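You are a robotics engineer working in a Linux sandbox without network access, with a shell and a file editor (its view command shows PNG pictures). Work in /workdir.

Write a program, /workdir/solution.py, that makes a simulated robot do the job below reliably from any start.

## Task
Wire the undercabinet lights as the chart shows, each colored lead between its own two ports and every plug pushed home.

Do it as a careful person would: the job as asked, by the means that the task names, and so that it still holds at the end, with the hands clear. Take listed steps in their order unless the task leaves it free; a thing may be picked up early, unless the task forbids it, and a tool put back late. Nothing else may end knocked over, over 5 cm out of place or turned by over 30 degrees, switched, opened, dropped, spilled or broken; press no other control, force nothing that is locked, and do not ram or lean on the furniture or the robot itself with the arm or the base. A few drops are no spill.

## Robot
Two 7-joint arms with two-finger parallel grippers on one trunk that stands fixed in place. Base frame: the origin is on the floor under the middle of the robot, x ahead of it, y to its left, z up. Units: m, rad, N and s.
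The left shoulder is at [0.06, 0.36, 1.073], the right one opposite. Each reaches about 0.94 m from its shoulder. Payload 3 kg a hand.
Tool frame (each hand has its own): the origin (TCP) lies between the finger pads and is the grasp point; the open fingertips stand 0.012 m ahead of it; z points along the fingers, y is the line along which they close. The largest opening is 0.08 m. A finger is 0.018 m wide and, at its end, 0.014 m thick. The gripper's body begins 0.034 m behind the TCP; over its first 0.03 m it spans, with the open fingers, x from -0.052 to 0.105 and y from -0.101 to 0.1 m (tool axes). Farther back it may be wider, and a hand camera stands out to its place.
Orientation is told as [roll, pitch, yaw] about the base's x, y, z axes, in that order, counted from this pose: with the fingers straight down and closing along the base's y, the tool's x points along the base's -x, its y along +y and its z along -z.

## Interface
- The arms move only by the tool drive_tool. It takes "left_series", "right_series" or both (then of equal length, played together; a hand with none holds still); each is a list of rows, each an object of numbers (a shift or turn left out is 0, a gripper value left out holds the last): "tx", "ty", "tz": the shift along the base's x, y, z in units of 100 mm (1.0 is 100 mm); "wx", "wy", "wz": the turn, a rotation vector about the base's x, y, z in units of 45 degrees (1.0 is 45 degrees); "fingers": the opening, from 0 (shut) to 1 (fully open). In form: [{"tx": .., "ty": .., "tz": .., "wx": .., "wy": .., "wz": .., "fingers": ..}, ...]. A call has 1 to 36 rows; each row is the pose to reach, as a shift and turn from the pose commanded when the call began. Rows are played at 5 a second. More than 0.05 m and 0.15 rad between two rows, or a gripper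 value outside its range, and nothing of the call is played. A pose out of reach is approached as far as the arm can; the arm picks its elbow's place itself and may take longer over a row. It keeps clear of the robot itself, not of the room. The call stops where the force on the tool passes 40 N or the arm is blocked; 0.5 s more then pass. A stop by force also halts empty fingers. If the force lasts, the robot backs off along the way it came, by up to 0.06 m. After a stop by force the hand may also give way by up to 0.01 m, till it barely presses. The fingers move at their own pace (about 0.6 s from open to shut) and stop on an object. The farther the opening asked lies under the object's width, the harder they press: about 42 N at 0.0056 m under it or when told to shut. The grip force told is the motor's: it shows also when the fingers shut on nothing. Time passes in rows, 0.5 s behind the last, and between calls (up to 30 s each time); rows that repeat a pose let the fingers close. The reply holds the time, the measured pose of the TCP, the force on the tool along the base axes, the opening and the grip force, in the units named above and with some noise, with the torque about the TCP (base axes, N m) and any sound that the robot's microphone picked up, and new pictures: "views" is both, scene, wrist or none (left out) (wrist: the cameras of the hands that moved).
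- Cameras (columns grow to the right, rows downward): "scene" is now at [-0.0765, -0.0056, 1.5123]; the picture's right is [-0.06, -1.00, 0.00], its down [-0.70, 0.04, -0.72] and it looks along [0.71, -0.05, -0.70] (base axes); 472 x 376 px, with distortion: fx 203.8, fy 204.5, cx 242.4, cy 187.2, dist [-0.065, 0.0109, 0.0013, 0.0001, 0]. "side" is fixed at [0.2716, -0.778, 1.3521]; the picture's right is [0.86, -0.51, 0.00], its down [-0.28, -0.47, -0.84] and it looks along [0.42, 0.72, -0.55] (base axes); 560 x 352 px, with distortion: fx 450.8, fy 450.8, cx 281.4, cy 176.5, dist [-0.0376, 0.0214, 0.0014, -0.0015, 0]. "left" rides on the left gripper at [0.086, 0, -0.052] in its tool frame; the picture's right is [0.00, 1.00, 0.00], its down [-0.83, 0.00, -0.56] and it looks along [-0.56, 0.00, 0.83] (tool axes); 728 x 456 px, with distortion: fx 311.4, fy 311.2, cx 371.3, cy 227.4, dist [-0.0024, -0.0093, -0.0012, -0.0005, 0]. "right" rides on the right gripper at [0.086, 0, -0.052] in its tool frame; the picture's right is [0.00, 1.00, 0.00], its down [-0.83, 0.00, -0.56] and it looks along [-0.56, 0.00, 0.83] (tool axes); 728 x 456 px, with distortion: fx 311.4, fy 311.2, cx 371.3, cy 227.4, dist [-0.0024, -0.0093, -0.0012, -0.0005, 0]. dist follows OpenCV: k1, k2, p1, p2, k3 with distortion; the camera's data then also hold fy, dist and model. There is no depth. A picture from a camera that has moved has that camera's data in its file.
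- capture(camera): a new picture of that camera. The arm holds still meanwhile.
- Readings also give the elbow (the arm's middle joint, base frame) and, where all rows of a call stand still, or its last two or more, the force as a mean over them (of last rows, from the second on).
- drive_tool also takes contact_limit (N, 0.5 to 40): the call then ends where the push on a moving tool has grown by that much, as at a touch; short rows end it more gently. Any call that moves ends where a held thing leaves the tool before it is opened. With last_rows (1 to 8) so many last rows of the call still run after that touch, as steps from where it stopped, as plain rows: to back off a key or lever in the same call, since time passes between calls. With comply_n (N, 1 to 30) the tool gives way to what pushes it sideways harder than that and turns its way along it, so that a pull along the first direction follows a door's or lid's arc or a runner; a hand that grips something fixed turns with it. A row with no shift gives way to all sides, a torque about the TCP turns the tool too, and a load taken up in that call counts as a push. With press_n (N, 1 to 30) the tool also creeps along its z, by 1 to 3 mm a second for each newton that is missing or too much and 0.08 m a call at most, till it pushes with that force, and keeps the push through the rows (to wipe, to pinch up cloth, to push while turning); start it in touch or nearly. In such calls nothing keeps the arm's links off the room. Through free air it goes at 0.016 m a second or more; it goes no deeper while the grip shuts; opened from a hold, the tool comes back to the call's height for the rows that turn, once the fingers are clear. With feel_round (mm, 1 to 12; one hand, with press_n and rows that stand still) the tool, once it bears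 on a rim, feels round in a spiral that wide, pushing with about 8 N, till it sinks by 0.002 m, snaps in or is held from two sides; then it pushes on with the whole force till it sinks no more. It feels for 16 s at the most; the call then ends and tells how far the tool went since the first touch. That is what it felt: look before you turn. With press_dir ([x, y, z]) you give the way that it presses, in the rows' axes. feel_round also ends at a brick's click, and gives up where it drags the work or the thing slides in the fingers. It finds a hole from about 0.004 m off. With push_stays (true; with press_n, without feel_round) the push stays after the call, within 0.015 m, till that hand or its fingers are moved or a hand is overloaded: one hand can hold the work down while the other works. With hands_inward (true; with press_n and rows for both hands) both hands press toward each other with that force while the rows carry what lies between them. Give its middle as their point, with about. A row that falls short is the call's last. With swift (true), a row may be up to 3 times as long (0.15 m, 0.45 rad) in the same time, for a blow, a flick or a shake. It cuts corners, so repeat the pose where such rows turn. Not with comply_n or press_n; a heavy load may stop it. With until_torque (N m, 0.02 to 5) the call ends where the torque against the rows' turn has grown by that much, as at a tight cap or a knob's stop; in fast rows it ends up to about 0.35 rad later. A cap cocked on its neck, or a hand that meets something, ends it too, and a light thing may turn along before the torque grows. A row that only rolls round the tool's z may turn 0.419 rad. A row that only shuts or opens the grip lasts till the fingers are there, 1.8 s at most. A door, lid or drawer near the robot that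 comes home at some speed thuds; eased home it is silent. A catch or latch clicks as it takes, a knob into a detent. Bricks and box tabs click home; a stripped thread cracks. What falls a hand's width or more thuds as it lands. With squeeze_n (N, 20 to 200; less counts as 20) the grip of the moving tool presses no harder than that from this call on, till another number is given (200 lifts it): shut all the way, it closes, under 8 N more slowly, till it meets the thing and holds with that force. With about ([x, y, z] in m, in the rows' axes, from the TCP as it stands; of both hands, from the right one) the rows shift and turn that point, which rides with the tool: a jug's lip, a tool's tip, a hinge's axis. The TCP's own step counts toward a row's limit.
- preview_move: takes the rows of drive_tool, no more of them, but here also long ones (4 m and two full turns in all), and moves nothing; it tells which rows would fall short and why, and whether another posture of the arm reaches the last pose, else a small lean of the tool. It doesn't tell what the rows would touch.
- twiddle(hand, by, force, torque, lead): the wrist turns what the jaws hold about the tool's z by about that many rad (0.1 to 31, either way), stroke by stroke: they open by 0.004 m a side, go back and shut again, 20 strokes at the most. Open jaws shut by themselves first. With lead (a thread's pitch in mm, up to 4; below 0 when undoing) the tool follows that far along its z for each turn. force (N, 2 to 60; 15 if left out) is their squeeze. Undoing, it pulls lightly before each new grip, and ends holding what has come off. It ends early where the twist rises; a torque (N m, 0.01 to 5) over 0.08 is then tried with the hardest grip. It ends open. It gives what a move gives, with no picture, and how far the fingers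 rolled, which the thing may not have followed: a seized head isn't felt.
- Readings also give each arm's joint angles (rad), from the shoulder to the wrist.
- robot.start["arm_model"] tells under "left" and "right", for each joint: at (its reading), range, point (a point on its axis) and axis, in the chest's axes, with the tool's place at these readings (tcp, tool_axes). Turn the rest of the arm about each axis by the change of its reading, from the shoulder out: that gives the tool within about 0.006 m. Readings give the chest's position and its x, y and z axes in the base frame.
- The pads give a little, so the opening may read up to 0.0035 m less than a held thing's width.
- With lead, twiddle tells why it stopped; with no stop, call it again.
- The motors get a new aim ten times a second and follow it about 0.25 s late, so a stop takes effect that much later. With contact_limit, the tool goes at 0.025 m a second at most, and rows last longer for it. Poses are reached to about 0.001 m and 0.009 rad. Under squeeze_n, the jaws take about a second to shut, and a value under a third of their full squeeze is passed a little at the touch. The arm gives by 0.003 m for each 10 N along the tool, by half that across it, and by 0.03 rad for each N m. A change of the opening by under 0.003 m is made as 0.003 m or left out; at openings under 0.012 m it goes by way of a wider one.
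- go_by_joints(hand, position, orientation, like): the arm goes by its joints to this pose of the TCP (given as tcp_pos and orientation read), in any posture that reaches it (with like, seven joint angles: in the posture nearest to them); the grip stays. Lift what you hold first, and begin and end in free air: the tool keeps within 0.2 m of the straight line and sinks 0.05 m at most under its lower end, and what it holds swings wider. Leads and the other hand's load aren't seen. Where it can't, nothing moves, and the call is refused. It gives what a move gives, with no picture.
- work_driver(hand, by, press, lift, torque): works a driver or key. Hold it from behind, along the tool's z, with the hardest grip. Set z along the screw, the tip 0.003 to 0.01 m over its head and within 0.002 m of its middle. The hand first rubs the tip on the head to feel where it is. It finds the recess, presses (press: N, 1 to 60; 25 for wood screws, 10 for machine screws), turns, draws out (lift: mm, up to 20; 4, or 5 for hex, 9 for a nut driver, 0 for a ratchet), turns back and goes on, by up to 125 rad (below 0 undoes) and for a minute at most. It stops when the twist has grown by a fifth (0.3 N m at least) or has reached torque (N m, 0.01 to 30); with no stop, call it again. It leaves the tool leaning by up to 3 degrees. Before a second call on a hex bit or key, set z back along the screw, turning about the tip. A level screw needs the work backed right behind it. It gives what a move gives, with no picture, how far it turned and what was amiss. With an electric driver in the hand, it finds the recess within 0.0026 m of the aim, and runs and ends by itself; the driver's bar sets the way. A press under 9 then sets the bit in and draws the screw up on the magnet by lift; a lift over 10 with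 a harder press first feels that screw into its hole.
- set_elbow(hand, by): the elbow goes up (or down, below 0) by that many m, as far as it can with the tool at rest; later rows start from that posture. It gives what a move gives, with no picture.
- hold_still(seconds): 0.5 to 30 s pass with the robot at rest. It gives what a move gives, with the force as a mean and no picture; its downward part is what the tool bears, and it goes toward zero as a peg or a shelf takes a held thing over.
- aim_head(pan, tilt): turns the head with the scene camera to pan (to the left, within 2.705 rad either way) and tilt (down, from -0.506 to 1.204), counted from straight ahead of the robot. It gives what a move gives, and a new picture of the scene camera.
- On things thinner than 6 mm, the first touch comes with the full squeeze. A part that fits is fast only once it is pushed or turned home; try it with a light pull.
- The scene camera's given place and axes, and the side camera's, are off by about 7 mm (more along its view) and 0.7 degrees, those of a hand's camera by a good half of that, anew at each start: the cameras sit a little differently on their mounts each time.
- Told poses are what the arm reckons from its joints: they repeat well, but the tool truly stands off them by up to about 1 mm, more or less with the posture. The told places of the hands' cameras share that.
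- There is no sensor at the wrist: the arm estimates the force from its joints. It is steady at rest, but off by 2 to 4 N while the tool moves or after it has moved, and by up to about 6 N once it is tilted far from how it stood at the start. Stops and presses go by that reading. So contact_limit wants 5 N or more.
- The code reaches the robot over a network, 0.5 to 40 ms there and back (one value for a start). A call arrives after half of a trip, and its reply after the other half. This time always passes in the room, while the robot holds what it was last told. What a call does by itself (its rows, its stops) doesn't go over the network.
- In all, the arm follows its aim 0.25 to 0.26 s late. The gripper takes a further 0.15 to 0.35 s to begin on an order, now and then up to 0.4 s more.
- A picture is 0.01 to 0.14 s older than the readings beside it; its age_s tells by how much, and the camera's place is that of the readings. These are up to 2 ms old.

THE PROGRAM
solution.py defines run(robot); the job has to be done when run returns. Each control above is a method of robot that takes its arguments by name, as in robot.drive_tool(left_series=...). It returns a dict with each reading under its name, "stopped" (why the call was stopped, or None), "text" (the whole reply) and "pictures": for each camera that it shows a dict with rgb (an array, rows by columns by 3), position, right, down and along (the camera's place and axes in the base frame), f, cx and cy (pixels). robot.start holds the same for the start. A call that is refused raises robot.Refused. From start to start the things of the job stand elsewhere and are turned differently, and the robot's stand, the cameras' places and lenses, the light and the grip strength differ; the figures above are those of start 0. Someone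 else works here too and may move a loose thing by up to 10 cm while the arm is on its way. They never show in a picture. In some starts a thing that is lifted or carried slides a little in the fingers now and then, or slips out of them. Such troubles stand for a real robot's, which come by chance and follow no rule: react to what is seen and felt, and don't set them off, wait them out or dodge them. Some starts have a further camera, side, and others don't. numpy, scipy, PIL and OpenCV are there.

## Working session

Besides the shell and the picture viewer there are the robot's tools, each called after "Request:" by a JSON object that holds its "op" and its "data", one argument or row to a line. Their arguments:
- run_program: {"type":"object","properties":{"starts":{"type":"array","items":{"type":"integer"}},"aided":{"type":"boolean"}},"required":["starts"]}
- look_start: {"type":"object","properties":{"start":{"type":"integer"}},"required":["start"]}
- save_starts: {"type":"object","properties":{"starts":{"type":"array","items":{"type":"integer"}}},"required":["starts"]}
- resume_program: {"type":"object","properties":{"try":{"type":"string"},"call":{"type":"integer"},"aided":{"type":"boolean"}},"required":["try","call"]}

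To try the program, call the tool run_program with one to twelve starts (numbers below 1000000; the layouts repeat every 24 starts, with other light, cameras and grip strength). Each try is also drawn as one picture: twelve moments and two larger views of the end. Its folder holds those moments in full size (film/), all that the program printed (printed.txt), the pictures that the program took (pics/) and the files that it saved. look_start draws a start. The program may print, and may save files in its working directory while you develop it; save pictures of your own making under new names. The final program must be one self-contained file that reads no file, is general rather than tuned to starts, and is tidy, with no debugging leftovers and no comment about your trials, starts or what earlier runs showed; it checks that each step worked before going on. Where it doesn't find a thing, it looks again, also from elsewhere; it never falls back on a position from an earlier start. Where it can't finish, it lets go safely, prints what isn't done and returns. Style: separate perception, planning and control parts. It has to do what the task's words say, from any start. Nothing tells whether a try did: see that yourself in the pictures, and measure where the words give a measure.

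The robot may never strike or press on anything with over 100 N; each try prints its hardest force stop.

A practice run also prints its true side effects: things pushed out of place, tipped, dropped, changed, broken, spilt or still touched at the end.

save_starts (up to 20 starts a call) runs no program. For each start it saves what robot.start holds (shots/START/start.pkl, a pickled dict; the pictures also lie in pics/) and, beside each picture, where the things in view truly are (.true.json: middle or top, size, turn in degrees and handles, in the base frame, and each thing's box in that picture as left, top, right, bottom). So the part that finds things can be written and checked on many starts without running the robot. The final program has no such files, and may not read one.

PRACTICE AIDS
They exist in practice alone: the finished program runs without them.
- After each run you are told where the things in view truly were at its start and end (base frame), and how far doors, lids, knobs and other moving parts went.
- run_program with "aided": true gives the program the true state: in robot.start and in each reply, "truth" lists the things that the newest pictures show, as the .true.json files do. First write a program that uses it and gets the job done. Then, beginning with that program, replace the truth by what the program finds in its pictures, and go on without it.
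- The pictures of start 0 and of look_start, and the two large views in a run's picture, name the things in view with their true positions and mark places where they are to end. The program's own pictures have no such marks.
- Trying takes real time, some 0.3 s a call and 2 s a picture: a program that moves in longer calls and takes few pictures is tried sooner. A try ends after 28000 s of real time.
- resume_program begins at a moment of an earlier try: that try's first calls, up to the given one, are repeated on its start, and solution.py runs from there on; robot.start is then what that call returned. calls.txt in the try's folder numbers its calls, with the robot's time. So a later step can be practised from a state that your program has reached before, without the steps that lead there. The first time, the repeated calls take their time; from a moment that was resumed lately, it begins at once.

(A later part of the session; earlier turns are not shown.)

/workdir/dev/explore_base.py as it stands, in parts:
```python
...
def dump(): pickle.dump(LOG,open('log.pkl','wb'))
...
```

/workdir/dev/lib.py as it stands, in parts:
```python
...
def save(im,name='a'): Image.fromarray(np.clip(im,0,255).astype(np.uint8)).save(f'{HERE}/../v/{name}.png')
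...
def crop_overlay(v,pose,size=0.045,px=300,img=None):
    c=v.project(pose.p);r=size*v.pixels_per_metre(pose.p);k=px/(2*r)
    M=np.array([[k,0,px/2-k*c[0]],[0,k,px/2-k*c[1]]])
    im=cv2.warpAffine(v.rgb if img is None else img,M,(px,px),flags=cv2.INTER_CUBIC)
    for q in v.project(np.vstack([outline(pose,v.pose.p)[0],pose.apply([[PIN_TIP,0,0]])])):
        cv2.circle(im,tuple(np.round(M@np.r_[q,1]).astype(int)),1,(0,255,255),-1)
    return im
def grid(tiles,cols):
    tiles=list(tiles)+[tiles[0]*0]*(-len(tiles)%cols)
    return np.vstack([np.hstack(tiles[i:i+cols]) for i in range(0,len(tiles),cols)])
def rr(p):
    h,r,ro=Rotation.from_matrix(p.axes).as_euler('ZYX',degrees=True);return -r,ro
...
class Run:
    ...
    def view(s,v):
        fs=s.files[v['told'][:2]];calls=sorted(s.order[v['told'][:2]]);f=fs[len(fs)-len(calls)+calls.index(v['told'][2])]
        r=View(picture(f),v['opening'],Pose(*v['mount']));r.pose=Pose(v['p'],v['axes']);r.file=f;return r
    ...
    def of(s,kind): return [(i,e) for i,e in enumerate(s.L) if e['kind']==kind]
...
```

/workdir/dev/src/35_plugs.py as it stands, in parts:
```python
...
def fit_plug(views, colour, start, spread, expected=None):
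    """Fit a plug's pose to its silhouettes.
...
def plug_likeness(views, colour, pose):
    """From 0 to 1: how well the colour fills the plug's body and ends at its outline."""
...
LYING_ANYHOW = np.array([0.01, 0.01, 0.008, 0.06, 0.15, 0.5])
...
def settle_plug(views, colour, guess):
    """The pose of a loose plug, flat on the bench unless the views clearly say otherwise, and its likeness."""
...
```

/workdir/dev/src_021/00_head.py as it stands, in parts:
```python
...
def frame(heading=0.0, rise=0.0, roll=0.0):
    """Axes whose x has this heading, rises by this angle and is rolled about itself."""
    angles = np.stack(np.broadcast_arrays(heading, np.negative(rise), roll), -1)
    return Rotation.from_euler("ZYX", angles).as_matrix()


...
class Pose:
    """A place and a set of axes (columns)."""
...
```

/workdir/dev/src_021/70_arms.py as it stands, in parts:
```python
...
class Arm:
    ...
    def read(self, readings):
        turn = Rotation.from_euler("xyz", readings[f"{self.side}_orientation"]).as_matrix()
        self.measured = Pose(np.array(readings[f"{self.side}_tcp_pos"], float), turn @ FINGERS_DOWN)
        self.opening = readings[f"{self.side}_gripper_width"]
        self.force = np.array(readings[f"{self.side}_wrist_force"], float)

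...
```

```bash
cd /workdir/dev; for f in ../runs/0{1[3-9],2}*/log.txt; do grep -B1 "fingers do not hold" $f | grep '#' | awk -v f=$(basename $(dirname $f)) '{print f, $1, $NF}'; done | tr -d ')' | awk '$3>0.012' | awk '{a[$1]=a[$1]" "$2":"$3} END{for(k in a) print k,a[k]}' | sort; cat lib.py | head -80; cat tail.py
```

```text
013_start1020  #220:0.0186
015_start2033  #90:0.0179
018_start3016  #216:0.0184
023_start4008  #300:0.0182 #309:0.0181
023_start4013  #214:0.0183 #223:0.0183 #232:0.018 #241:0.0177 #250:0.018 #259:0.018 #503:0.0183 #512:0.0177
import glob,json,pickle,os,sys,time
from PIL import Image
HERE=os.path.dirname(os.path.abspath(__file__))
for _f in sorted(glob.glob(HERE+'/src/*.py')): exec(compile(open(_f).read(),_f,'exec'))
def picture(path):
    d=json.load(open(path.replace('.png','.json')));d['rgb']=np.array(Image.open(path).convert('RGB'));return d
def truth(s):
    T={}
    for f in glob.glob(f'{HERE}/../shots/{s%24}/pics/*.true.json'):
        for t in json.load(open(f))['things']:
            if 'plug' in t['name']: T[(t['name'].split()[0],tuple(t['centre']))]=t
    return [(k[0],np.array(k[1]),np.radians(t['yaw']+90),t['tilt']) for k,t in T.items()]
def save(im,name='a'): Image.fromarray(np.clip(im,0,255).astype(np.uint8)).save(f'{HERE}/../v/{name}.png')
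RGB={'red':(255,40,40),'yellow':(255,220,0),'blue':(40,100,255),'black':(200,0,200),'white':(255,255,255),'green':(0,220,0)}
def paint(v):
    return sum(np.clip(v.evidence[c][...,None]*0.5+0.5,0,1)*(v.evidence[c][...,None]>-0.9)*(abs(v.evidence[c][...,None])>1e-6)*np.clip(v.evidence[c][...,None]+0.3,0,1)*np.array(RGB[c]) for c in COLOURS)
def crop_overlay(v,pose,size=0.045,px=300,img=None):
    c=v.project(pose.p);r=size*v.pixels_per_metre(pose.p);k=px/(2*r)
    M=np.array([[k,0,px/2-k*c[0]],[0,k,px/2-k*c[1]]])
    im=cv2.warpAffine(v.rgb if img is None else img,M,(px,px),flags=cv2.INTER_CUBIC)
    for q in v.project(np.vstack([outline(pose,v.pose.p)[0],pose.apply([[PIN_TIP,0,0]])])):
        cv2.circle(im,tuple(np.round(M@np.r_[q,1]).astype(int)),1,(0,255,255),-1)
    return im
def grid(tiles,cols):
    tiles=list(tiles)+[tiles[0]*0]*(-len(tiles)%cols)
    return np.vstack([np.hstack(tiles[i:i+cols]) for i in range(0,len(tiles),cols)])
def rr(p):
    h,r,ro=Rotation.from_matrix(p.axes).as_euler('ZYX',degrees=True);return -r,ro
def draw_leads(v,items):
    im=v.rgb.copy()
    for c,p,cord in items:
        cv2.polylines(im,[(v.project(cord)*8).round().astype(np.int32)],False,(0,255,255) if c!='white' else (0,0,255),1,cv2.LINE_AA,3)
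        for q in v.project(outline(p,v.pose.p)[0]): cv2.circle(im,tuple(np.round(q).astype(int)),0,(0,255,255) if c!='white' else (0,0,255),-1)
    return im
def topview(plugs,ports,errand=None,k=1500,extra=()):
    im=np.full((int(0.33*k),int(1.0*k),3),(150,125,95),np.uint8)
    f=lambda P:(np.stack([(0.5-np.asarray(P)[...,1])*k,(0.03-np.asarray(P)[...,0])*k],-1)*8).round().astype(np.int32)
    cv2.line(im,(0,int(.03*k)),(k,int(.03*k)),(0,0,0))
    for p in ports: cv2.circle(im,tuple(f(p)),24,(0,0,0),-1,cv2.LINE_AA,3)
    col=dict(RGB,black=(0,0,0))
    for p in plugs:
        cv2.polylines(im,[f(p.cord)],False,col[p.colour],4,cv2.LINE_AA,3)
        cv2.fillConvexPoly(im,f(p.pose.apply([(.014,.007,0),(.024,0,0),(.014,-.007,0),(-.012,-.007,0),(-.024,0,0),(-.012,.007,0)])),col[p.colour],cv2.LINE_AA,3)
    for e in extra: cv2.polylines(im,[f(e)],False,(255,255,255),1,cv2.LINE_AA,3)
    if errand:
        g=errand.grasp
        for T in [g.tool]+([errand.rest] if errand.rest else []):
            for s in (-1,1): cv2.polylines(im,[f(T.apply([(x,s*(g.opening/2+y),.012) for x,y in((-.009,0),(.009,0),(.009,.014),(-.009,.014))]))],True,(0,255,255),1,cv2.LINE_AA,3)
            cv2.polylines(im,[f(T.apply([(-.021,-.101,-.034),(.021,-.101,-.034),(.021,.101,-.034),(-.021,.101,-.034)]))],True,(0,255,255),1,cv2.LINE_AA,3)
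        cv2.circle(im,tuple(f(ports[errand.port])),48,(0,255,255),1,cv2.LINE_AA,3)
    return im
class Run:
    def __init__(s,name):
        s.dir=f'{HERE}/../runs/{name}';s.L=pickle.load(open(s.dir+'/log.pkl','rb'));s.files={}
        for f in sorted(glob.glob(s.dir+'/pics/*.json')):
            if 'true' in f: continue
            d=json.load(open(f));s.files.setdefault((tuple(d['position']),tuple(d['along'])),[]).append(f[:-5]+'.png')
        s.order={}
        for e in s.L:
            if e['kind']=='setup': s.ports=e['ports'];s.chart=e['chart'];s.bench={k:Pose(*a[2:]) for k,a in e['arms'].items()};s.sh={k:b.inverse().apply(SHOULDERS[k]) for k,b in s.bench.items()}
            for v in e.get('views',[])+([e['view']] if 'view' in e else []): s.order.setdefault(v['told'][:2],set()).add(v['told'][2])
    def view(s,v):
        fs=s.files[v['told'][:2]];calls=sorted(s.order[v['told'][:2]]);f=fs[len(fs)-len(calls)+calls.index(v['told'][2])]
        r=View(picture(f),v['opening'],Pose(*v['mount']));r.pose=Pose(v['p'],v['axes']);r.file=f;return r
    def plug(s,p,V=None): return Plug(p[0],Pose(p[1],p[2]),p[3],p[6] if len(p)>6 else p[3][fused_evidence(V,p[0],p[3])<0.25] if V and not p[5] else p[3][:0],*p[4:6])
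    def errand(s,e):
        return Errand(e.get('kind') or (WIRE if e['rest'] is None else SHIFT),s.plug(e['plug']),e['port'],Grasp(e['side'],Pose(*e['tool']),e['opening'],e.get('width',0.014),e.get('tail',0.01*bool(e.get('on_cord'))),Pose(*e['grip']),e['cost']),e['cost'],e['rest'] and Pose(*e['rest']))
    def of(s,kind): return [(i,e) for i,e in enumerate(s.L) if e['kind']==kind]
    def scene(s,e,V=None): return Scene([s.plug(p,V) for p in e['plugs']],s.ports,s.chart,s.sh,[Pose(*m) for m in e.get('misses',[])])
def el(e): return e and '%s->%d %s %s cost %.2f plug %s h%.0f tilt %.0f'%(e.plug.colour,e.port,e.grasp.side,'WIRE' if e.rest is None else e.kind.upper()+' %s h%.0f d%.0f'%(((e.rest@e.grasp.grip).p[:2]*1000).round(),np.degrees((e.rest@e.grasp.grip).heading),1000*np.linalg.norm(e.grasp.grip.p)),e.cost,(e.plug.pose.p*1000).round(),np.degrees(e.plug.pose.heading),np.degrees(np.arcsin(e.grasp.grip.axes[2,0])))

def tries_of(e): return Counter({(p,k if isinstance(k,str) else SHIFT if k else WIRE):n for (p,k),n in e.get('tries',{}).items()})


# ---- development logging ----
import pickle as _pk, time as _tm, traceback as _tb
_L=[];_N=[0];_T=[0.0];_f=open('log.txt','w');_JOB=[None];_TR=[None]
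def _log(*a):
    _f.write(' '.join(str(np.round(x,4).tolist()) if isinstance(x,(np.ndarray,float)) else str(x) for x in a)+'\n');_f.flush()
class _Robot:
    def __init__(s,r): s.r=r;s.start=r.start;s.Refused=r.Refused
    def __getattr__(s,n):
        def call(**k):
            rep=getattr(s.r,n)(**k);_N[0]+=1;_T[0]=rep.get('time_s',_T[0])
            if rep.get('truth'): _TR[0]=rep['truth']
            o={a:b for a,b in k.items() if not a.endswith('_series')}
            x=[l for l in rep['text'].split('\n') if any(w in l for w in('heard','short','felt','feel','note'))]
            sd=[a[:-7] for a in k if a.endswith('_series')]
            _log('  #%d'%_N[0],n,'t',_T[0],[(a[0],len(k[a+'_series'])) for a in sd],o or '',*[(np.array(rep[a+'_tcp_pos']).tolist(),np.round(rep[a+'_wrist_force']).tolist(),rep[a+'_gripper_width']) for a in sd if len(sd)==1],rep.get('stopped') or '',x or '')
            return rep
        return call
def _pp(p): return '%s h%.0f r%.0f'%(np.round(p.p*1000,1).tolist(),np.degrees(p.heading),np.degrees(p.rise))
def _vs(v): return dict(p=v.pose.p,axes=v.pose.axes,told=v.told,opening=v.opening,mount=(v.mount.p,v.mount.axes))
def _ps(p): return (p.colour,p.pose.p,p.pose.axes,p.cord,p.port,p.hidden,p.gaps)
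def _es(e): return dict(kind=e.kind,plug=_ps(e.plug),port=e.port,side=e.grasp.side,tool=(e.grasp.tool.p,e.grasp.tool.axes),opening=e.grasp.opening,tail=e.grasp.tail,width=e.grasp.width,grip=(e.grasp.grip.p,e.grasp.grip.axes),cost=e.cost,rest=e.rest and (e.rest.p,e.rest.axes))
def _el(e): return '%s->%d %s %s cost %.2f plug %s open %.0f tilt %.0f tw %.0f grip %s'%(e.plug.colour,e.port,e.grasp.side,e.kind.upper() if e.rest is None else e.kind.upper()+' '+_pp(e.rest@e.grasp.grip) if e.kind!=TOW else 'TOW tail %.0f from %s to %s'%(1000*e.grasp.tail,(e.grasp.tool.p*1000).round(),(e.rest.p*1000).round()),e.cost,_pp(e.plug.pose),e.grasp.opening*1000,np.degrees(np.arcsin(e.grasp.grip.axes[2,0])),np.degrees(wrap((e.grasp.tool@e.grasp.grip).heading-e.plug.pose.heading)),np.round(e.grasp.grip.p*1000,1).tolist())
def _wrap(o,n,after):
    f=o[n] if isinstance(o,dict) else getattr(o,n)
    def g(*a,**k):
        t=_tm.process_time()
        try: r=f(*a,**k)
        except (Setback,Trouble) as e:
            _log('!!',n,type(e).__name__,e);raise
        after(r,_tm.process_time()-t,*a);return r
    o.__setitem__(n,g) if isinstance(o,dict) else setattr(o,n,g)
def _rec(kind,**k):
    _L.append(dict(kind=kind,call=_N[0],t=_T[0],truth=_TR[0],**k))
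def _a_view(r,t,v,pic,*a): v.told=(tuple(pic['position']),tuple(pic['along']),_N[0])
_wrap(View,'__init__',_a_view)
def _a_cal(r,t,j,*a): _log('calibrated',t,*[(a.side,np.round(a.mount.p*1000,1).tolist(),np.round(a.bench.p*1000,1).tolist(),float(round(np.degrees(a.bench.heading),2))) for a in j.arms])
_wrap(Setup,'find_bench',_a_cal);_wrap(Setup,'find_ports',_a_cal);_wrap(Setup,'read_chart',lambda *a:0)
def _a_ports(r,t,j):
    _log('ports',r[0][:,1],r[0][0,2],''.join(c[0] if c!='black' else 'k' for c in r[1]));_rec('setup',ports=r[0],chart=r[1],arms={a.side:(a.mount.p,a.mount.axes,a.bench.p,a.bench.axes) for a in j.arms})
_wrap(Setup,'ports_and_chart',_a_ports)
def _a_survey(r,t,j):
    e,scene,views=r;plugs=scene.plugs;_log('SURVEY',sum(x['kind']=='survey' for x in _L),'cpu %.1f'%t,'views',len(views),'plugs',len(plugs),[p.colour for p in plugs if p.hidden] or '','filled',sorted(j.filled),e and _el(e));_rec('survey',views=[_vs(v) for v in views],plugs=[_ps(p) for p in plugs],errand=e and _es(e),filled=set(j.filled),tries=dict(j.tries),misses=[(m.p,m.axes) for m in j.misses])
_wrap(Wiring,'survey',_a_survey)
def _a_look(r,t,j,places):
    if places is INSPECTION:
        _rec('inspect',views=[_vs(v) for v in r]);_log('INSPECT',(1000*standing_out(r,j.ports)).round(1).tolist())
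_wrap(Wiring,'look_from',_a_look)
def _a_hover(r,t,h): _rec('hover',view=_vs(r))
_wrap(Handling,'hover',_a_hover)
def _a_conf(r,t,*a): _log(' confirm cpu %.1f'%t,_el(r[0]));_rec('confirm',errand=_es(r[0]))
_wrap(Wiring,'confirm',_a_conf);Wiring.confirm=staticmethod(Wiring.confirm)
_wrap(Handling,'take',lambda r,t,h,e:_rec('take',tool=(h.arm.pose.p,h.arm.pose.axes),grip=(h.grip.p,h.grip.axes)))
def _a_line(r,t,h,m): _rec('line',view=_vs(r),tool=(h.arm.pose.p,h.arm.pose.axes),grip=(h.grip.p,h.grip.axes),side=h.arm.side)
_wrap(Handling,'line_up',_a_line);_wrap(globals(),'pin_height_error',lambda r,*a:abs(r)>0.0015 and _log(' PIN %.1f'%(1000*r)))
def _a_push(r,t,h,m): _log(' PUSH','ok' if r else 'FAILED',_pp(h.plug_pose));_rec('push',ok=r,tool=(h.arm.pose.p,h.arm.pose.axes))
_wrap(Handling,'push_home',_a_push);_wrap(Handling,'set_down',lambda *a:0);_wrap(Handling,'withdraw',lambda r,*a:r or _log(' STUCK'));_wrap(Handling,'let_go',lambda r,t,h,*a:h.tugged_out and _log(' POPPED'))
_wrap(Handling,'press_home',lambda r,t,h,m:_log(' PRESS',_pp(h.plug_pose),h.arm.force.round()))
_wrap(Seat,'has_shifted',lambda r,t,s,v:r and _log(' CREPT y %.3f by %.1f'%(s.plug.points[:,1].mean(),1000*(s.plug.retreat(v)-s.front.retreat(v)))))
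_wrap(Handling,'slip_out',lambda r,t,h,d:d>0 and not h.grasp.on_cord and _log(' SLIP %.0f'%(1000*d)))
_wrap(globals(),'pinches_cord',lambda r,t,v,c,m:r and _log(' PINCH',c))
_run=run
def run(robot):
    try: _run(_Robot(robot))
    except Exception: _log(_tb.format_exc());print(_tb.format_exc()[-600:])
    _log('END',_T[0]);_pk.dump(_L,open('log.pkl','wb'))
```

```bash
cd /workdir/dev; cat src/35_plugs.py
```

```text
def fused_evidence(views, colour, points):
    """The views' evidence for a colour at these places, nearer views counting for more."""
    total, weights = 0.0, 0.15
    for view in views:
        values = sample(view.evidence[colour], view.project(points))
        weight = np.minimum(0.3 / np.linalg.norm(points - view.pose.p, axis=-1), 1.5) ** 2
        total = total + weight * values
        weights = weights + weight * (values != 0.0)
    return total / weights


def share_of_leads(views, places):
    """How much of the bench top around each place the views show as leads, or do not show."""
    around = [(x, y, CORD_RADIUS) for x, y in itertools.product(np.linspace(-0.027, 0.027, 19), repeat=2)]
    values = np.array([sample(np.max(list(view.evidence.values()), 0), view.project(places[:, None] + around))
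                       for view in views])
    return (np.maximum(values, 0.0).mean((0, 2)) + 0.002) / ((values != 0.0).mean((0, 2)) + 0.002)


def outline_model():
    """Points on a plug's edges: place, edge direction, the two faces that meet, and rounding."""
    bevel = 0.0008
    low = np.array([PLUG_REAR, -PLUG_HALF, -PLUG_HALF]) + bevel
    high = np.array([PLUG_FRONT, PLUG_HALF, PLUG_HALF]) - bevel
    rows = []
    for along, first, second in ((0, 1, 2), (1, 0, 2), (2, 0, 1)):
        shares = (0.12, 0.37, 0.63, 0.88) if along == 0 else (0.22, 0.78)
        for a, b, share in itertools.product((0, 1), (0, 1), shares):
            mix = np.zeros(3)
            mix[[along, first, second]] = share, a, b
            faces = np.eye(3)[[first, second]] * [[2 * a - 1], [2 * b - 1]]
            rows.append((low + mix * (high - low), np.eye(3)[along], *faces, bevel))
    return [np.array(column) for column in zip(*rows)]


OUTLINE = outline_model()
SLEEVE_PLACES = np.repeat([-0.016, -0.019, -0.022], 2)
SLEEVE_RADII = np.repeat([0.0040, 0.0036, 0.0033], 2)
BODY_POINTS = np.array(list(itertools.product(np.linspace(PLUG_REAR + 0.003, PLUG_FRONT - 0.003, 5),
                                              (-0.004, 0.0, 0.004), [0.0])))


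def outline(pose, eye):
    """Points on the plug's silhouette as seen from the eye, and its outward normals there."""
    places, directions, first, second, rounding = OUTLINE
    sight = unit(places - pose.inverse().apply(eye))
    on_edge = (sight * first).sum(1) * (sight * second).sum(1) < 0
    normals = unit(np.cross(sight, directions))
    normals *= np.sign((normals * (first + second)).sum(1))[:, None]
    sleeve = SLEEVE_PLACES[:, None] * [1.0, 0.0, 0.0]
    flanks = unit(np.cross(sleeve - pose.inverse().apply(eye), [1.0, 0.0, 0.0]))
    flanks[1::2] *= -1
    points = np.vstack([(places + rounding[:, None] * normals)[on_edge],
                        sleeve + SLEEVE_RADII[:, None] * flanks])
    return pose.apply(points), np.vstack([normals[on_edge], flanks]) @ pose.axes.T


def edge_offsets(view, colour, pose, reach):
    """Silhouette points, their normals, how far out the seen edge lies, and how clear it is."""
    points, normals = outline(pose, view.pose.p)
    reach = max(reach, 2.5 / view.pixels_per_metre(pose.p))
    steps = np.linspace(-reach, reach, 13)[:, None]
    profile = sample(view.evidence[colour], view.project(points[:, None] + steps * normals[:, None]))
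    clarity = ramp(profile[:, :2].mean(1), 0.1, 0.7) * ramp(profile[:, -2:].mean(1), -0.35, -0.85)
    return points, normals, reach * np.trapezoid(profile, axis=1) / 12, clarity


def fit_plug(views, colour, start, spread, expected=None):
    """Fit a plug's pose to its silhouettes.

    spread tells how far the pose may be from the expected one: shifts, then turns, in
    that pose's own axes.  Each view may also be a little off by itself.
    """
    expected = expected or start
    pose, slack = start, np.zeros((len(views), 3))
    for reach in (0.006, 0.005, 0.004, 0.003, 0.0025, 0.002):
        stray = np.r_[(pose.p - expected.p) @ expected.axes,
                      turn_between(expected.axes, pose.axes) @ expected.axes]
        sigmas = np.r_[spread, np.tile([0.0007, 0.0007, 0.0003], len(views))]
        rows, targets = [np.diag(1 / sigmas)], [-np.r_[stray, np.zeros(slack.size)] / sigmas]
        for k, view in enumerate(views):
            shifted = pose.shifted(view.pose.axes[:, :2] @ slack[k, :2])
            points, normals, offsets, clarity = edge_offsets(view, colour, shifted, reach)
            noise = 0.0003 + 0.6 / view.pixels_per_metre(pose.p)
            weights = clarity / noise / np.hypot(1.0, 2 * (offsets - slack[k, 2]) / reach)
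            block = np.zeros((len(points), len(sigmas)))
            block[:, :3] = normals @ expected.axes
            block[:, 3:6] = np.cross(points - shifted.p, normals) @ expected.axes
            block[:, 6 + 3 * k:9 + 3 * k] = np.c_[normals @ view.pose.axes[:, :2], np.ones(len(points))]
            rows.append(block * weights[:, None])
            targets.append((offsets + block[:, 6 + 3 * k:8 + 3 * k] @ slack[k, :2]) * weights)
        step = np.linalg.lstsq(np.vstack(rows), np.concatenate(targets), rcond=None)[0]
        pose = Pose(pose.p + expected.axes @ step[:3],
                    Rotation.from_rotvec(expected.axes @ step[3:6]).as_matrix() @ pose.axes)
        slack = step[6:].reshape(-1, 3)
    return pose


def plug_likeness(views, colour, pose):
    """From 0 to 1: how well the colour fills the plug's body and ends at its outline."""
    filled = fused_evidence(views, colour, pose.apply(BODY_POINTS)).mean()
    edges = [clarity * ramp(abs(offsets), 0.003, 0.001)
             for view in views if sample(view.clear, view.project(pose.p)) > 0.5
             for _, _, offsets, clarity in [edge_offsets(view, colour, pose, 0.004)]]
    return max(filled, 0.0) * np.sqrt(np.concatenate(edges).mean()) if edges else 0.0


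def plug_guesses(views, colour):
    """Rough poses of level plugs of this colour, the likeliest first."""
    step = 0.002
    xs, ys = np.arange(-BENCH_DEPTH - 0.03, 0.02, step), np.arange(-BENCH_HALF_WIDTH, BENCH_HALF_WIDTH, step)
    inside = np.vstack([BODY_POINTS[:, :2], [(x, 0.0) for x in (-0.014, -0.018, -0.022, -0.026)] * 2])
    outside = np.array([(x, sign * y) for sign in (-1, 1) for x, y in (
        (0.022, 0.005), (0.01, 0.012), (0.001, 0.012), (-0.008, 0.012), (-0.019, 0.008), (-0.023, 0.007))])
    headings = np.arange(24) * np.pi / 12
    cells = np.einsum("hij,nj->hni", frame(headings)[:, :2, :2], np.vstack([inside, outside])) / step
    weights = np.r_[np.full(len(inside), 0.6 / len(inside)), np.full(len(outside), -0.4 / len(outside))]
    found = []
    for height in (PLUG_HALF, 0.016, 0.026, 0.036):
        grid = ((xs[0], ys[0], height), (step, 0.0, 0.0), (0.0, step, 0.0), (len(xs), len(ys)))
        layers = np.array([view.flatten(view.evidence[colour], *grid) for view in views])
        level = layers.sum(0) / ((layers != 0).sum(0, dtype=np.float32) + 0.15)
        centres = np.argwhere(cv2.blur(level, (5, 5)) > 0.3)[:, ::-1]
        if len(centres):
            scores = sample(level, centres[:, None, None] + cells) @ weights - 3.0 * height
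            found += [(row.max(), (xs[i], ys[j], height), headings[row.argmax()])
                      for (i, j), row in zip(centres, scores)]
    guesses = []
    for score, place, heading in sorted(found, reverse=True):
        if score > 0.25 and all(np.hypot(*(place - other.p)[:2]) > 0.013 for other in guesses):
            guesses.append(Pose(np.array(place), frame(heading)))
    return guesses


LYING_FLAT = np.array([0.01, 0.01, 0.0002, 0.005, 0.005, 0.5])
LYING_ANYHOW = np.array([0.01, 0.01, 0.008, 0.06, 0.15, 0.5])
PROPPED_UP = np.array([0.01, 0.01, 0.008, 0.3, 0.3, 0.5])


def settle_plug(views, colour, guess):
    """The pose of a loose plug, flat on the bench unless the views clearly say otherwise, and its likeness."""
    level = Pose(guess.p, frame(guess.heading))
    pose = fit_plug(views, colour, guess, LYING_ANYHOW, level)
    if pose.p[2] < PLUG_HALF + 0.003 and abs(pose.rise) < 0.09:
        flat = Pose(np.r_[pose.p[:2], PLUG_HALF], frame(pose.heading))
        pose = fit_plug(views, colour, pose, LYING_FLAT, flat)
    likeness = plug_likeness(views, colour, pose)
    if likeness < 0.6 or pose.rise < -0.3:
        on_its_nose = Pose(np.r_[guess.p[:2], 0.017], frame(guess.heading, -0.65, 0.4))
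        propped = fit_plug(views, colour, on_its_nose, PROPPED_UP)
        if propped.rise < -0.63 and (better := plug_likeness(views, colour, propped)) > likeness + 0.03:
            return propped, better
    return pose, likeness


def overlaps(pose, other):
    """Whether a plug at this pose would share its place with the other plug or its sleeve."""
    body = pose.apply([(x, 0.0, 0.0) for x in (-0.008, 0.0, 0.008)])
    whole = other.apply([(x, 0.0, 0.0) for x in np.arange(-0.026, 0.012, 0.004)])
    return np.linalg.norm((body[:, None] - whole) * (1.0, 1.0, 0.5), axis=-1).min() < 0.0095


def find_loose_plugs(views, colour, count, taken):
    """Up to so many poses of plugs of this colour, other than those already taken."""
    found = []
    for guess in plug_guesses(views, colour)[:12]:
        if not any(overlaps(guess, other) for other in taken + [pose for pose, likeness in found if likeness > 0.6]):
            found.append(settle_plug(views, colour, guess))
    chosen = []
    for pose, likeness in sorted(found, key=lambda entry: -entry[1]):
        if likeness > 0.24 and not any(overlaps(pose, other) for other in taken + chosen):
            chosen.append(pose)
    return chosen[:count]


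def trace_cord(views, colour, pose, length=0.55 * CORD_LENGTH, step=0.005, width=70):
    """Follow the cord from a plug's sleeve by a beam search; stop where it is lost."""
    swings, dips = (a.ravel() for a in np.meshgrid(np.linspace(-0.36, 0.36, 7), (-0.13, 0.0, 0.13)))
    bends = 4.0 * swings ** 2 + 5.0 * dips ** 2
    paths = pose.apply([[SLEEVE_END, 0.0, 0.0]])[None]
    headings = np.array([pose.heading + np.pi])
    rises, scores = np.array([-pose.rise]), np.zeros((1, 1))
    for _ in range(round(length / step)):
        heading, rise = (headings[:, None] + swings).ravel(), (rises[:, None] + dips).ravel()
        parents = np.repeat(np.arange(len(paths)), len(swings))
        ends = paths[parents, -1] + step * np.stack(
            [np.cos(heading) * np.cos(rise), np.sin(heading) * np.cos(rise), np.sin(rise)], 1)
        grounded = ends[:, 2] < CORD_RADIUS
        ends[grounded, 2], rise[grounded] = CORD_RADIUS, 0.0
        seen = fused_evidence(views, colour, np.stack([ends, (ends + paths[parents, -1]) / 2])).mean(0)
        total = (scores[parents, -1] + seen - np.tile(bends, len(paths))
                 - 4.0 * ends[:, 2] - 0.5 * rise ** 2 - 2.0 * (ends[:, 0] > 0))
        order = np.argsort(-total)[:6 * width]
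        cells = np.c_[ends[order] / 0.0015, heading[order] / 0.2].round()
        keep = order[np.sort(np.unique(cells, axis=0, return_index=True)[1])[:width]]
        paths = np.concatenate([paths[parents[keep]], ends[keep, None]], 1)
        scores = np.c_[scores[parents[keep]], total[keep]]
        headings, rises = heading[keep], rise[keep]
    return paths[0, :max((scores[0] + 0.25 * np.arange(scores.shape[1])).argmax(), 2) + 1]


@dataclass(frozen=True, eq=False)
class Plug:
    """A plug with its half of the cord.

    gaps are the points of the cord that something covers, and port is the port that the
    plug is home in, if any.  A hidden plug is known only by its cord.
    """

    colour: str
    pose: Pose
    cord: np.ndarray
    gaps: np.ndarray
    port: int | None = None
    hidden: bool = False


def plug_with_cord(views, colour, pose, port):
    cord = trace_cord(views, colour, pose)
    return Plug(colour, pose, cord, cord[fused_evidence(views, colour, cord) < 0.25], port)


def home_pose(mouth):
    return Pose(mouth - (PLUG_FRONT, 0.0, 0.0), np.eye(3))


def port_evidence(views, colour, mouth):
    """From -1 to 1: how clearly the views show a plug of this colour in the port, home or not."""
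    rear = [(x, 0.0, 0.0) for x in np.linspace(SLEEVE_END, PLUG_REAR + 0.006, 8)]
    return fused_evidence(views, colour, home_pose(mouth).apply(rear)).mean()


def pinches_cord(views, colour, mouth):
    """Whether the cord of another, brightly coloured lead comes out from between this plug and its device."""
    rim = mouth + frame(roll=np.linspace(-2.2, 2.2, 23)) @ (-0.002, 0.0, PLUG_HALF + CORD_RADIUS)
    return any(fused_evidence(views, other, rim).max() > 0.55 for other in set(COLOURS) - {colour, "black", "white"})


def hidden_partner(views, plug):
    """The plug at the far end of this one's cord, as far as the cord can be followed."""
    cord = trace_cord(views, plug.colour, plug.pose, CORD_LENGTH)[::-1]
    lost_early = path_length(cord) < 0.5 * CORD_LENGTH
    if lost_early and plug.port is None:
        return []
    x, y, _ = cord[0] - cord[2]
    axes = frame(np.arctan2(y, x))
    place = np.r_[(cord[0] - SLEEVE_END * axes[:, 0])[:2], max(cord[0, 2], PLUG_HALF)]
    return [Plug(plug.colour, Pose(place, axes), cord[:1 if lost_early else len(cord) // 2], cord[:0], hidden=True)]


def find_plugs(views, ports, chart, filled):
    """All the plugs that can be found; filled holds the ports whose plugs are home."""
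    plugs = []
    for colour in COLOURS:
        own = [port for port, wanted in enumerate(chart) if wanted == colour]
        homes = [port for port in own if port in filled]
        poses = [home_pose(ports[port]) for port in homes]
        if len(poses) < 2:
            poses += find_loose_plugs(views, colour, 2 - len(poses), poses)
        for port in own:
            ajar = home_pose(ports[port]).shifted((-0.004, 0.0, 0.0))
            if not any(overlaps(ajar, pose) for pose in poses) and port_evidence(views, colour, ports[port]) > 0.4:
                poses.append(ajar)
        pair = [plug_with_cord(views, colour, pose, port) for pose, port in zip(poses, (homes + [None, None])[:2])]
        plugs += pair + (hidden_partner(views, pair[0]) if len(pair) == 1 else [])
    return plugs


def seen_again(plug, views):
    """The plug and its cord as these views show them, starting from where they were."""
    if plug.hidden:
        return plug
    pose = settle_plug(views, plug.colour, plug.pose)[0] if plug.port is None else plug.pose
    return plug_with_cord(views, plug.colour, pose, plug.port)


def has_moved(view, plug):
    """Whether a new view shows that the plug or its cord is no longer where it was seen."""
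    points = np.vstack([plug.pose.apply(BODY_POINTS), plug.cord])
    near = cv2.dilate(view.evidence[plug.colour], np.ones((9, 9)))
    values = sample(near, view.project(points[np.linalg.norm(points - view.pose.p, axis=1) < 0.25]))
    return (values < -0.6).sum() > 8 + (values > 0.0).sum()


def cross_edge_contrast(view, places, axes):
    """How well the picture shows the three cross edges of a plug, for each of these poses."""
    logs = np.log(cv2.GaussianBlur(view.rgb.astype(np.float32), (0, 0), 0.8) + 12.0)
    steps = cv2.Sobel(logs, -1, 0, 1, ksize=1)
    across, beside_cord = np.linspace(-1.0, 1.0, 8), np.r_[np.linspace(-1.0, -0.75, 4), np.linspace(0.75, 1.0, 4)]
    edges = np.array([[(x, y, z) for y in ys] for x, ys, z in ((PLUG_FRONT, 0.0047 * across, PLUG_HALF),
                                                               (PLUG_REAR, 0.0057 * across, PLUG_HALF),
                                                               (PLUG_REAR, 0.0063 * beside_cord, -PLUG_HALF))])
    points = np.einsum("...ij,ekj->...eki", axes, 0.96 * edges) + places[:, None, None]
    contrast = np.linalg.norm(np.median(sample(steps, view.project(points)), axis=2), axis=-1)
    return np.tanh(contrast / 0.18) @ (2.0, 1.0, 1.0)


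def pin_height_error(view, expected):
    """How much higher than expected the pin of a held plug is."""
    lifts, rises = (a.ravel() for a in np.meshgrid(np.linspace(-0.008, 0.008, 65), np.linspace(-0.42, 0.42, 25)))
    contrast = cross_edge_contrast(view, expected.apply(lifts[:, None] * UP), expected.axes @ frame(0.0, rises))
    best = (contrast - 100.0 * abs(lifts) - 2.9 * abs(rises)).argmax()
    return lifts[best] + PIN_TIP * np.sin(rises[best])


def standing_out(views, ports):
    """For each port: how much farther out than most of the others its plug stands."""
    trials, gaps = np.arange(-0.004, 0.0125, 0.00025), []
    for mouth in ports:
        places = home_pose(mouth).p - np.outer(trials, (1.0, 0.0, 0.0))
        contrast = sum(cross_edge_contrast(view, places, np.eye(3)) / np.linalg.norm(mouth - view.pose.p) ** 4
                       for view in views if sample(view.clear, view.project(mouth + PLUG_HALF * UP)) > 0.5)
        gaps.append(trials[np.argmax(contrast)])
    return gaps - np.median(gaps)


class Patch:
    """How some points look in a round of views, kept to tell later whether they have moved."""

    SHIFTS = np.array(list(itertools.product(np.arange(-0.005, 0.002, 0.0002), np.linspace(-0.002, 0.002, 9), [0.0])))

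    def __init__(self, views, points):
        self.points = points
        self.details = [sample(view.detail, view.project(points)) for view in views]
        self.seen = [sample(view.clear, view.project(points)) for view in views]

    def retreat(self, views):
        """How far the patch seems to have moved away from the devices in a new round of the same views."""
        mismatch = 1e-3 * abs(self.SHIFTS[:, 0])
        for view, detail, seen in zip(views, self.details, self.seen):
            weights = seen * sample(view.clear, view.project(self.points))
            changes = sample(view.detail, view.project(self.points + self.SHIFTS[:, None])) - detail
            nearness = np.linalg.norm(self.points[0] - view.pose.p) ** -3
            mismatch += nearness * np.tanh((changes ** 2).sum(-1) / 0.05) @ weights
        return -self.SHIFTS[mismatch.argmin(), 0]


class Seat:
    """How a plug and the device's front above it looked when the plug had just gone home."""

    def __init__(self, views, mouth):
        across = np.linspace(-1.0, 1.0, 13)
        top = [(x, 0.006 * y, PLUG_HALF) for x in np.arange(PLUG_REAR, PLUG_FRONT - 0.001, 0.001) for y in across]
        sleeve = [(x, 0.005 * y, 0.003) for x in np.arange(SLEEVE_END, PLUG_REAR, 0.001) for y in across]
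        front = [(0.0, 0.014 * y, z) for z in np.arange(0.012, 0.032, 0.001) for y in across]
        self.plug = Patch(views, home_pose(mouth).apply(top + sleeve))
        self.front = Patch(views, mouth + front)

    def has_shifted(self, views):
        """Whether a new round of the same views shows that tugs on the cord have moved the plug."""
        return abs(self.plug.retreat(views) - self.front.retreat(views)) > 0.0007
```

```bash
cd /workdir/dev; cat > /tmp/w.py <<'E'
from lib import *
ev=[('013_start1020',220),('015_start2033',90),('018_start3016',216),('023_start4008',300),('023_start4008',309),('023_start4013',214),('023_start4013',503),('023_start4013',512)]
t=[]
for n,c in ev:
    R=Run(n);h=[e for i,e in R.of('hover') if e['call']<c][-1];cf=[e for i,e in R.of('confirm') if e['call']<c][-1]
    v=R.view(h['view']);p=cf['errand']['plug'];P=Pose(p[1],p[2])
    im=crop_overlay(v,P,0.04,400)[::-1,::-1].copy();cv2.putText(im,'%s %d'%(n,c),(5,20),0,0.6,(255,255,255),1);t.append(im)
save(grid(t,4))
E
PYTHONPATH=. python /tmp/w.py
```

```text
Traceback (most recent call last):
  File "/tmp/w.py", line 1, in <module>
    from lib import *
  File "/workdir/dev/lib.py", line 4, in <module>
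    for _f in sorted(glob.glob(HERE+'/src/*.py')): exec(compile(open(_f).read(),_f,'exec'))
                                                   ~~~~^^^^^^^^^^^^^^^^^^^^^^^^^^^^^^^^^^^^
  File "/workdir/dev/src/00_head.py", line 16, in <module>
    import cv2
ModuleNotFoundError: No module named 'cv2'
```

View /workdir/v/a.png

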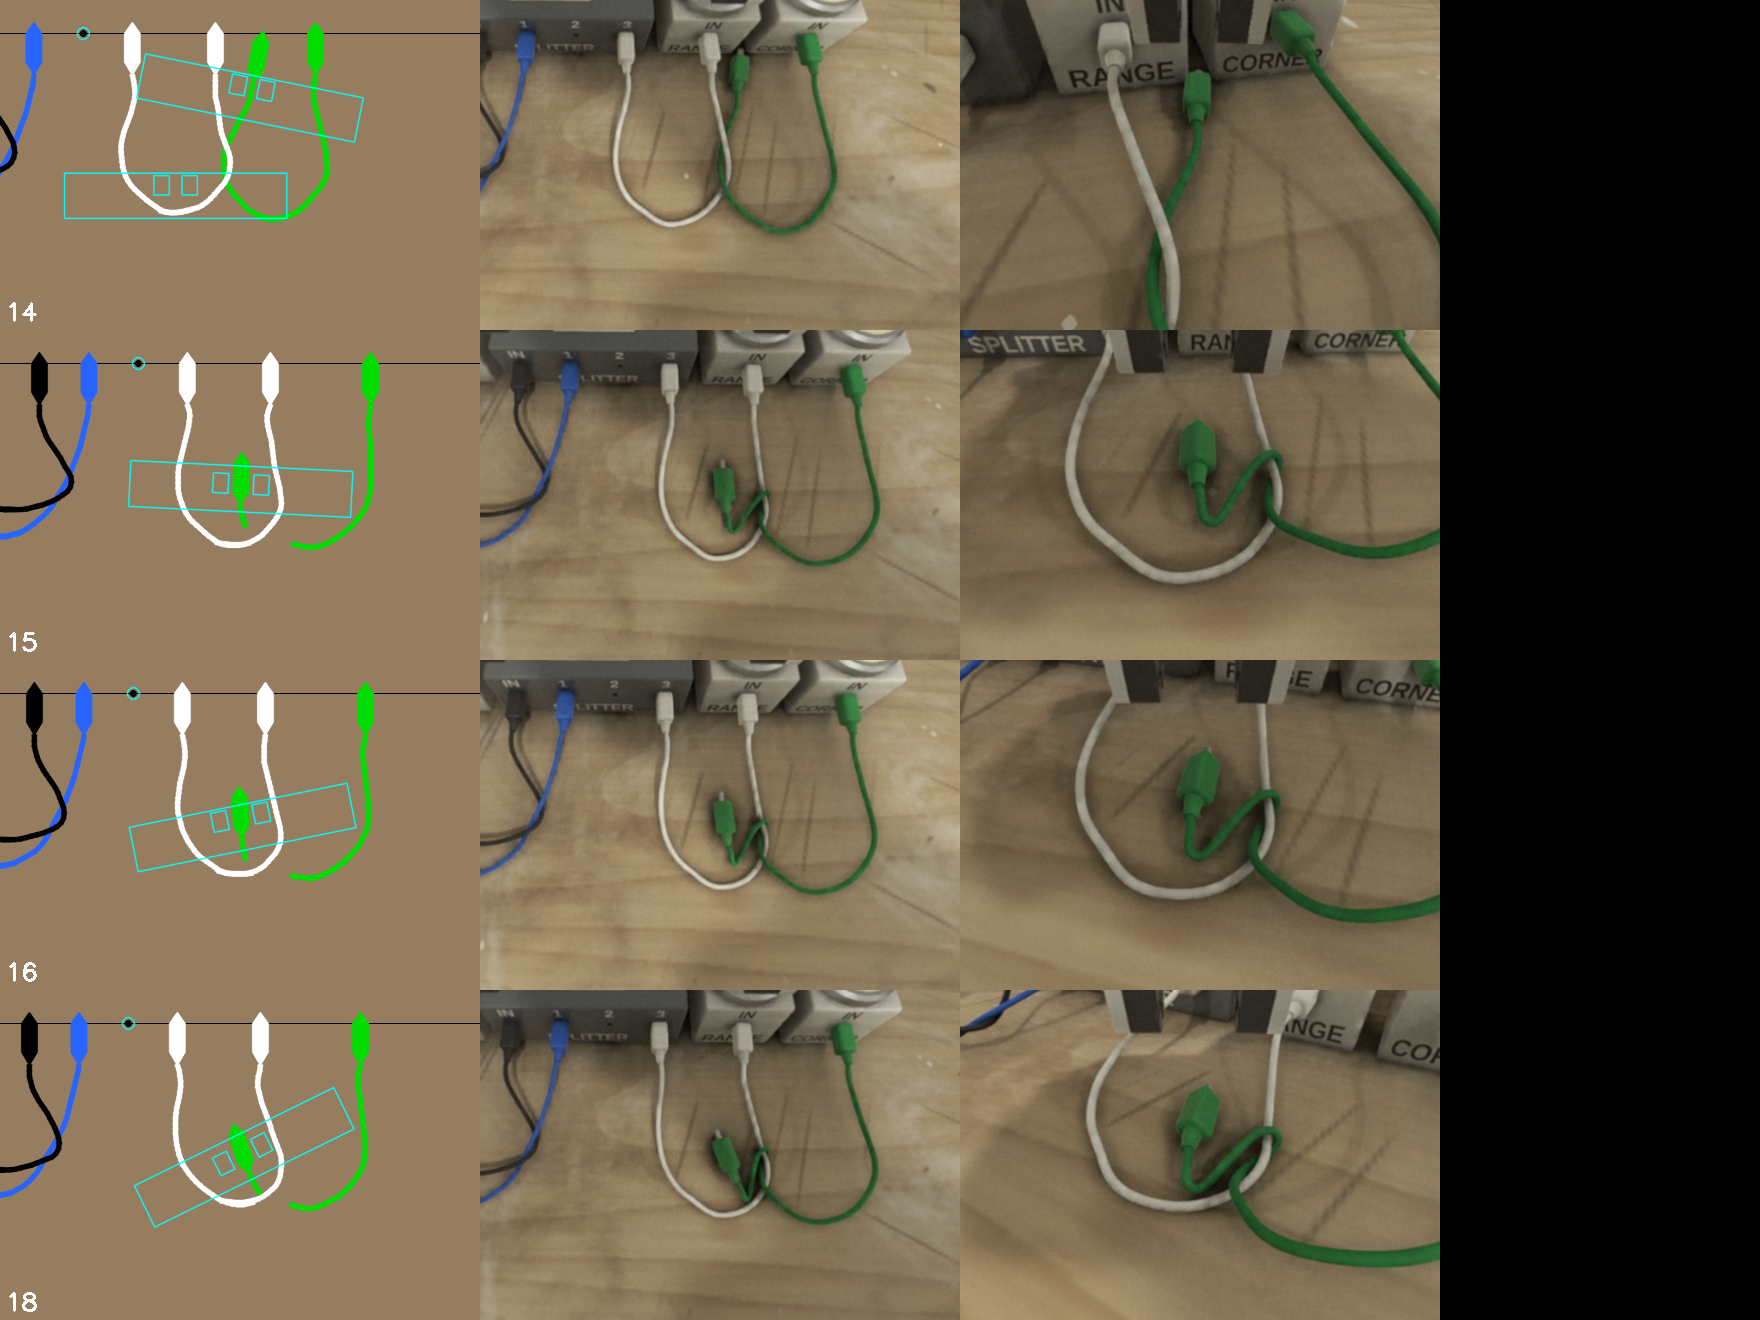

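```bash
cd /workdir/dev; cp /tmp/w.py t73.py; python t73.py && echo ok
```

```text
ok
```

View /workdir/v/a.png

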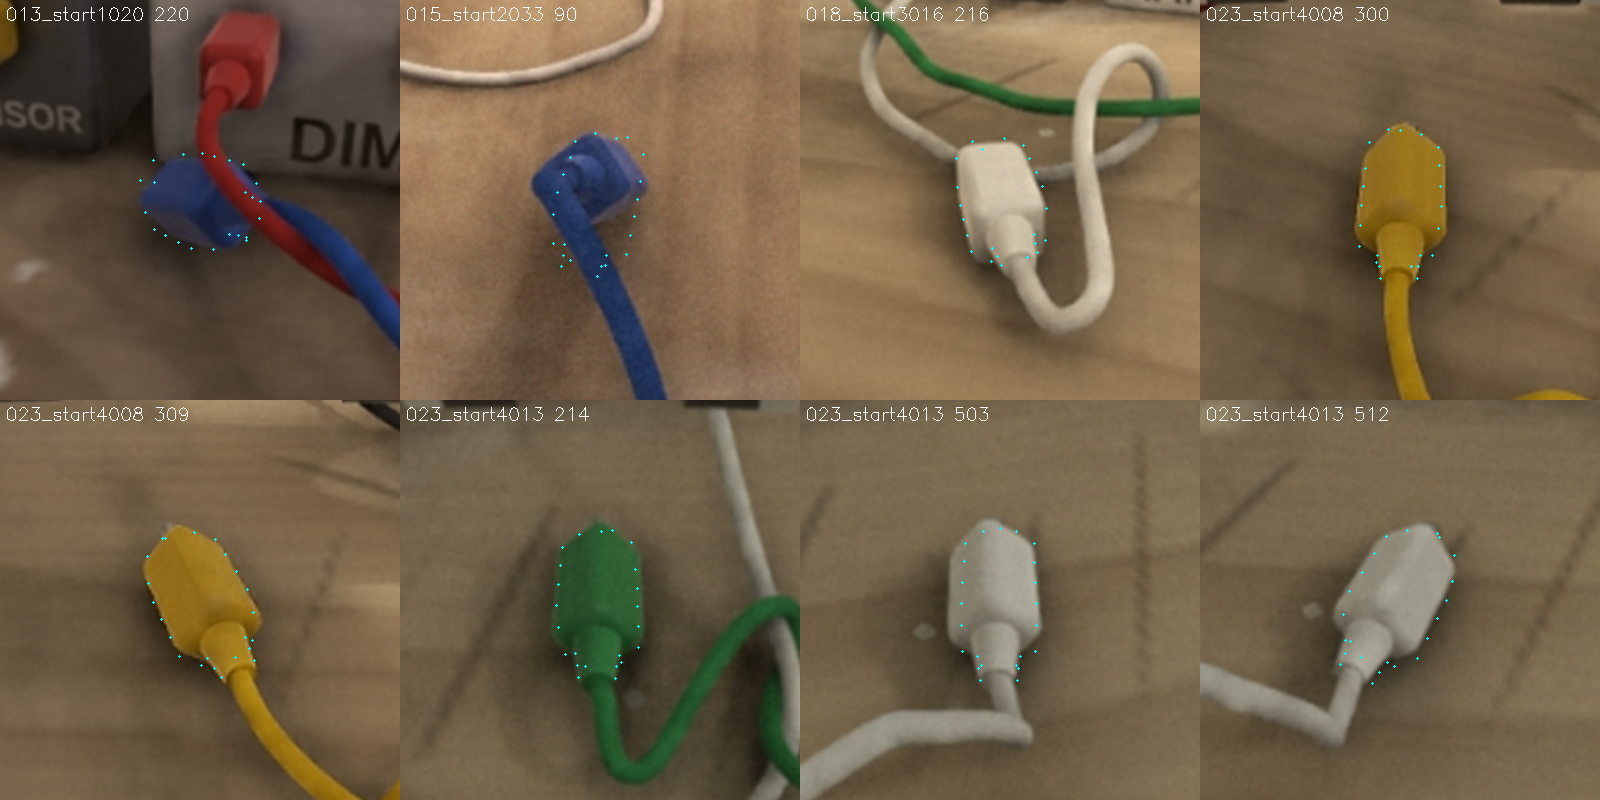

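```bash
cd /workdir/dev; cat > t74.py <<'E'
from lib import *
import re
from multiprocessing import Pool
def one(n):
    R=Run(n);out=[];txt=open(R.dir+'/log.txt').read()
    op={int(m[1]):float(m[2]) for m in re.finditer(r'#(\d+) drive_tool.*, ([\d.]+)\)',txt)}
    last=None
    for i,e in enumerate(R.L):
        if e['kind']=='survey': last=e
        if e['kind']=='hover': h=e
        if e['kind']=='confirm' and not e['errand']['tail'] and e['errand']['plug'][4] is None:
            p=e['errand']['plug'];P=Pose(p[1],p[2]);V=[R.view(v) for v in last['views']];r=[]
            for W in (V,V+[R.view(h['view'])]):
                flat,l0=settle_plug(W,p[0],P)
                E=Pose(np.r_[flat.p[:2],max(flat.p[2],0.0095)],frame(flat.heading,flat.rise,np.pi/4))
                E=fit_plug(W,p[0],E,LYING_ANYHOW);r+=[l0,plug_likeness(W,p[0],E)]
            out.append((n,e['call'],p[0],op.get(e['call']+3,0),*np.round(r,2),round(1000*flat.p[2]),round(1000*E.p[2]),*np.round(rr(flat))[1:],*np.round(rr(E))[1:]))
    return out
names=[os.path.basename(d) for d in sorted(glob.glob('../runs/023*')+glob.glob('../runs/020*'))]
with Pool(os.cpu_count()) as p: A=sum(p.map(one,names),[])
pickle.dump(A,open('/tmp/edge.pkl','wb'));print(len(A))
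for a in A:
    if a[3]>0.0155 or a[5]>a[4]-0.05 or a[7]>a[6]-0.05: print(*a)
B=np.array([a[4:8] for a in A]);print(np.percentile(B,[1,5,25,50,90],axis=0).round(2))
E
nproc; time OMP_NUM_THREADS=1 python t74.py | head -70
```

```text
2multiprocessing.pool.RemoteTraceback: 
"""
Traceback (most recent call last):
  File "/workdir/dev/t74.py", line 5, in one
    R=Run(n);out=[];txt=open(R.dir+'/log.txt').read()
  File "/workdir/dev/lib.py", line 54, in __init__
    s.dir=f'{HERE}/../runs/{name}';s.L=pickle.load(open(s.dir+'/log.pkl','rb'));s.files={}
                                                   ~~~~^^^^^^^^^^^^^^^^^^^^^^^
FileNotFoundError: [Errno 2] No such file or directory: '/workdir/dev/../runs/020_start3010/log.pkl'
"""

The above exception was the direct cause of the following exception:

Traceback (most recent call last):
  File "/workdir/dev/t74.py", line 20, in <module>
    with Pool(os.cpu_count()) as p: A=sum(p.map(one,names),[])
                                          ~~~~~^^^^^^^^^^^
FileNotFoundError: [Errno 2] No such file or directory: '/workdir/dev/../runs/020_start3010/log.pkl'

real	0m18.762s
user	0m34.087s
sys	0m0.943s
```

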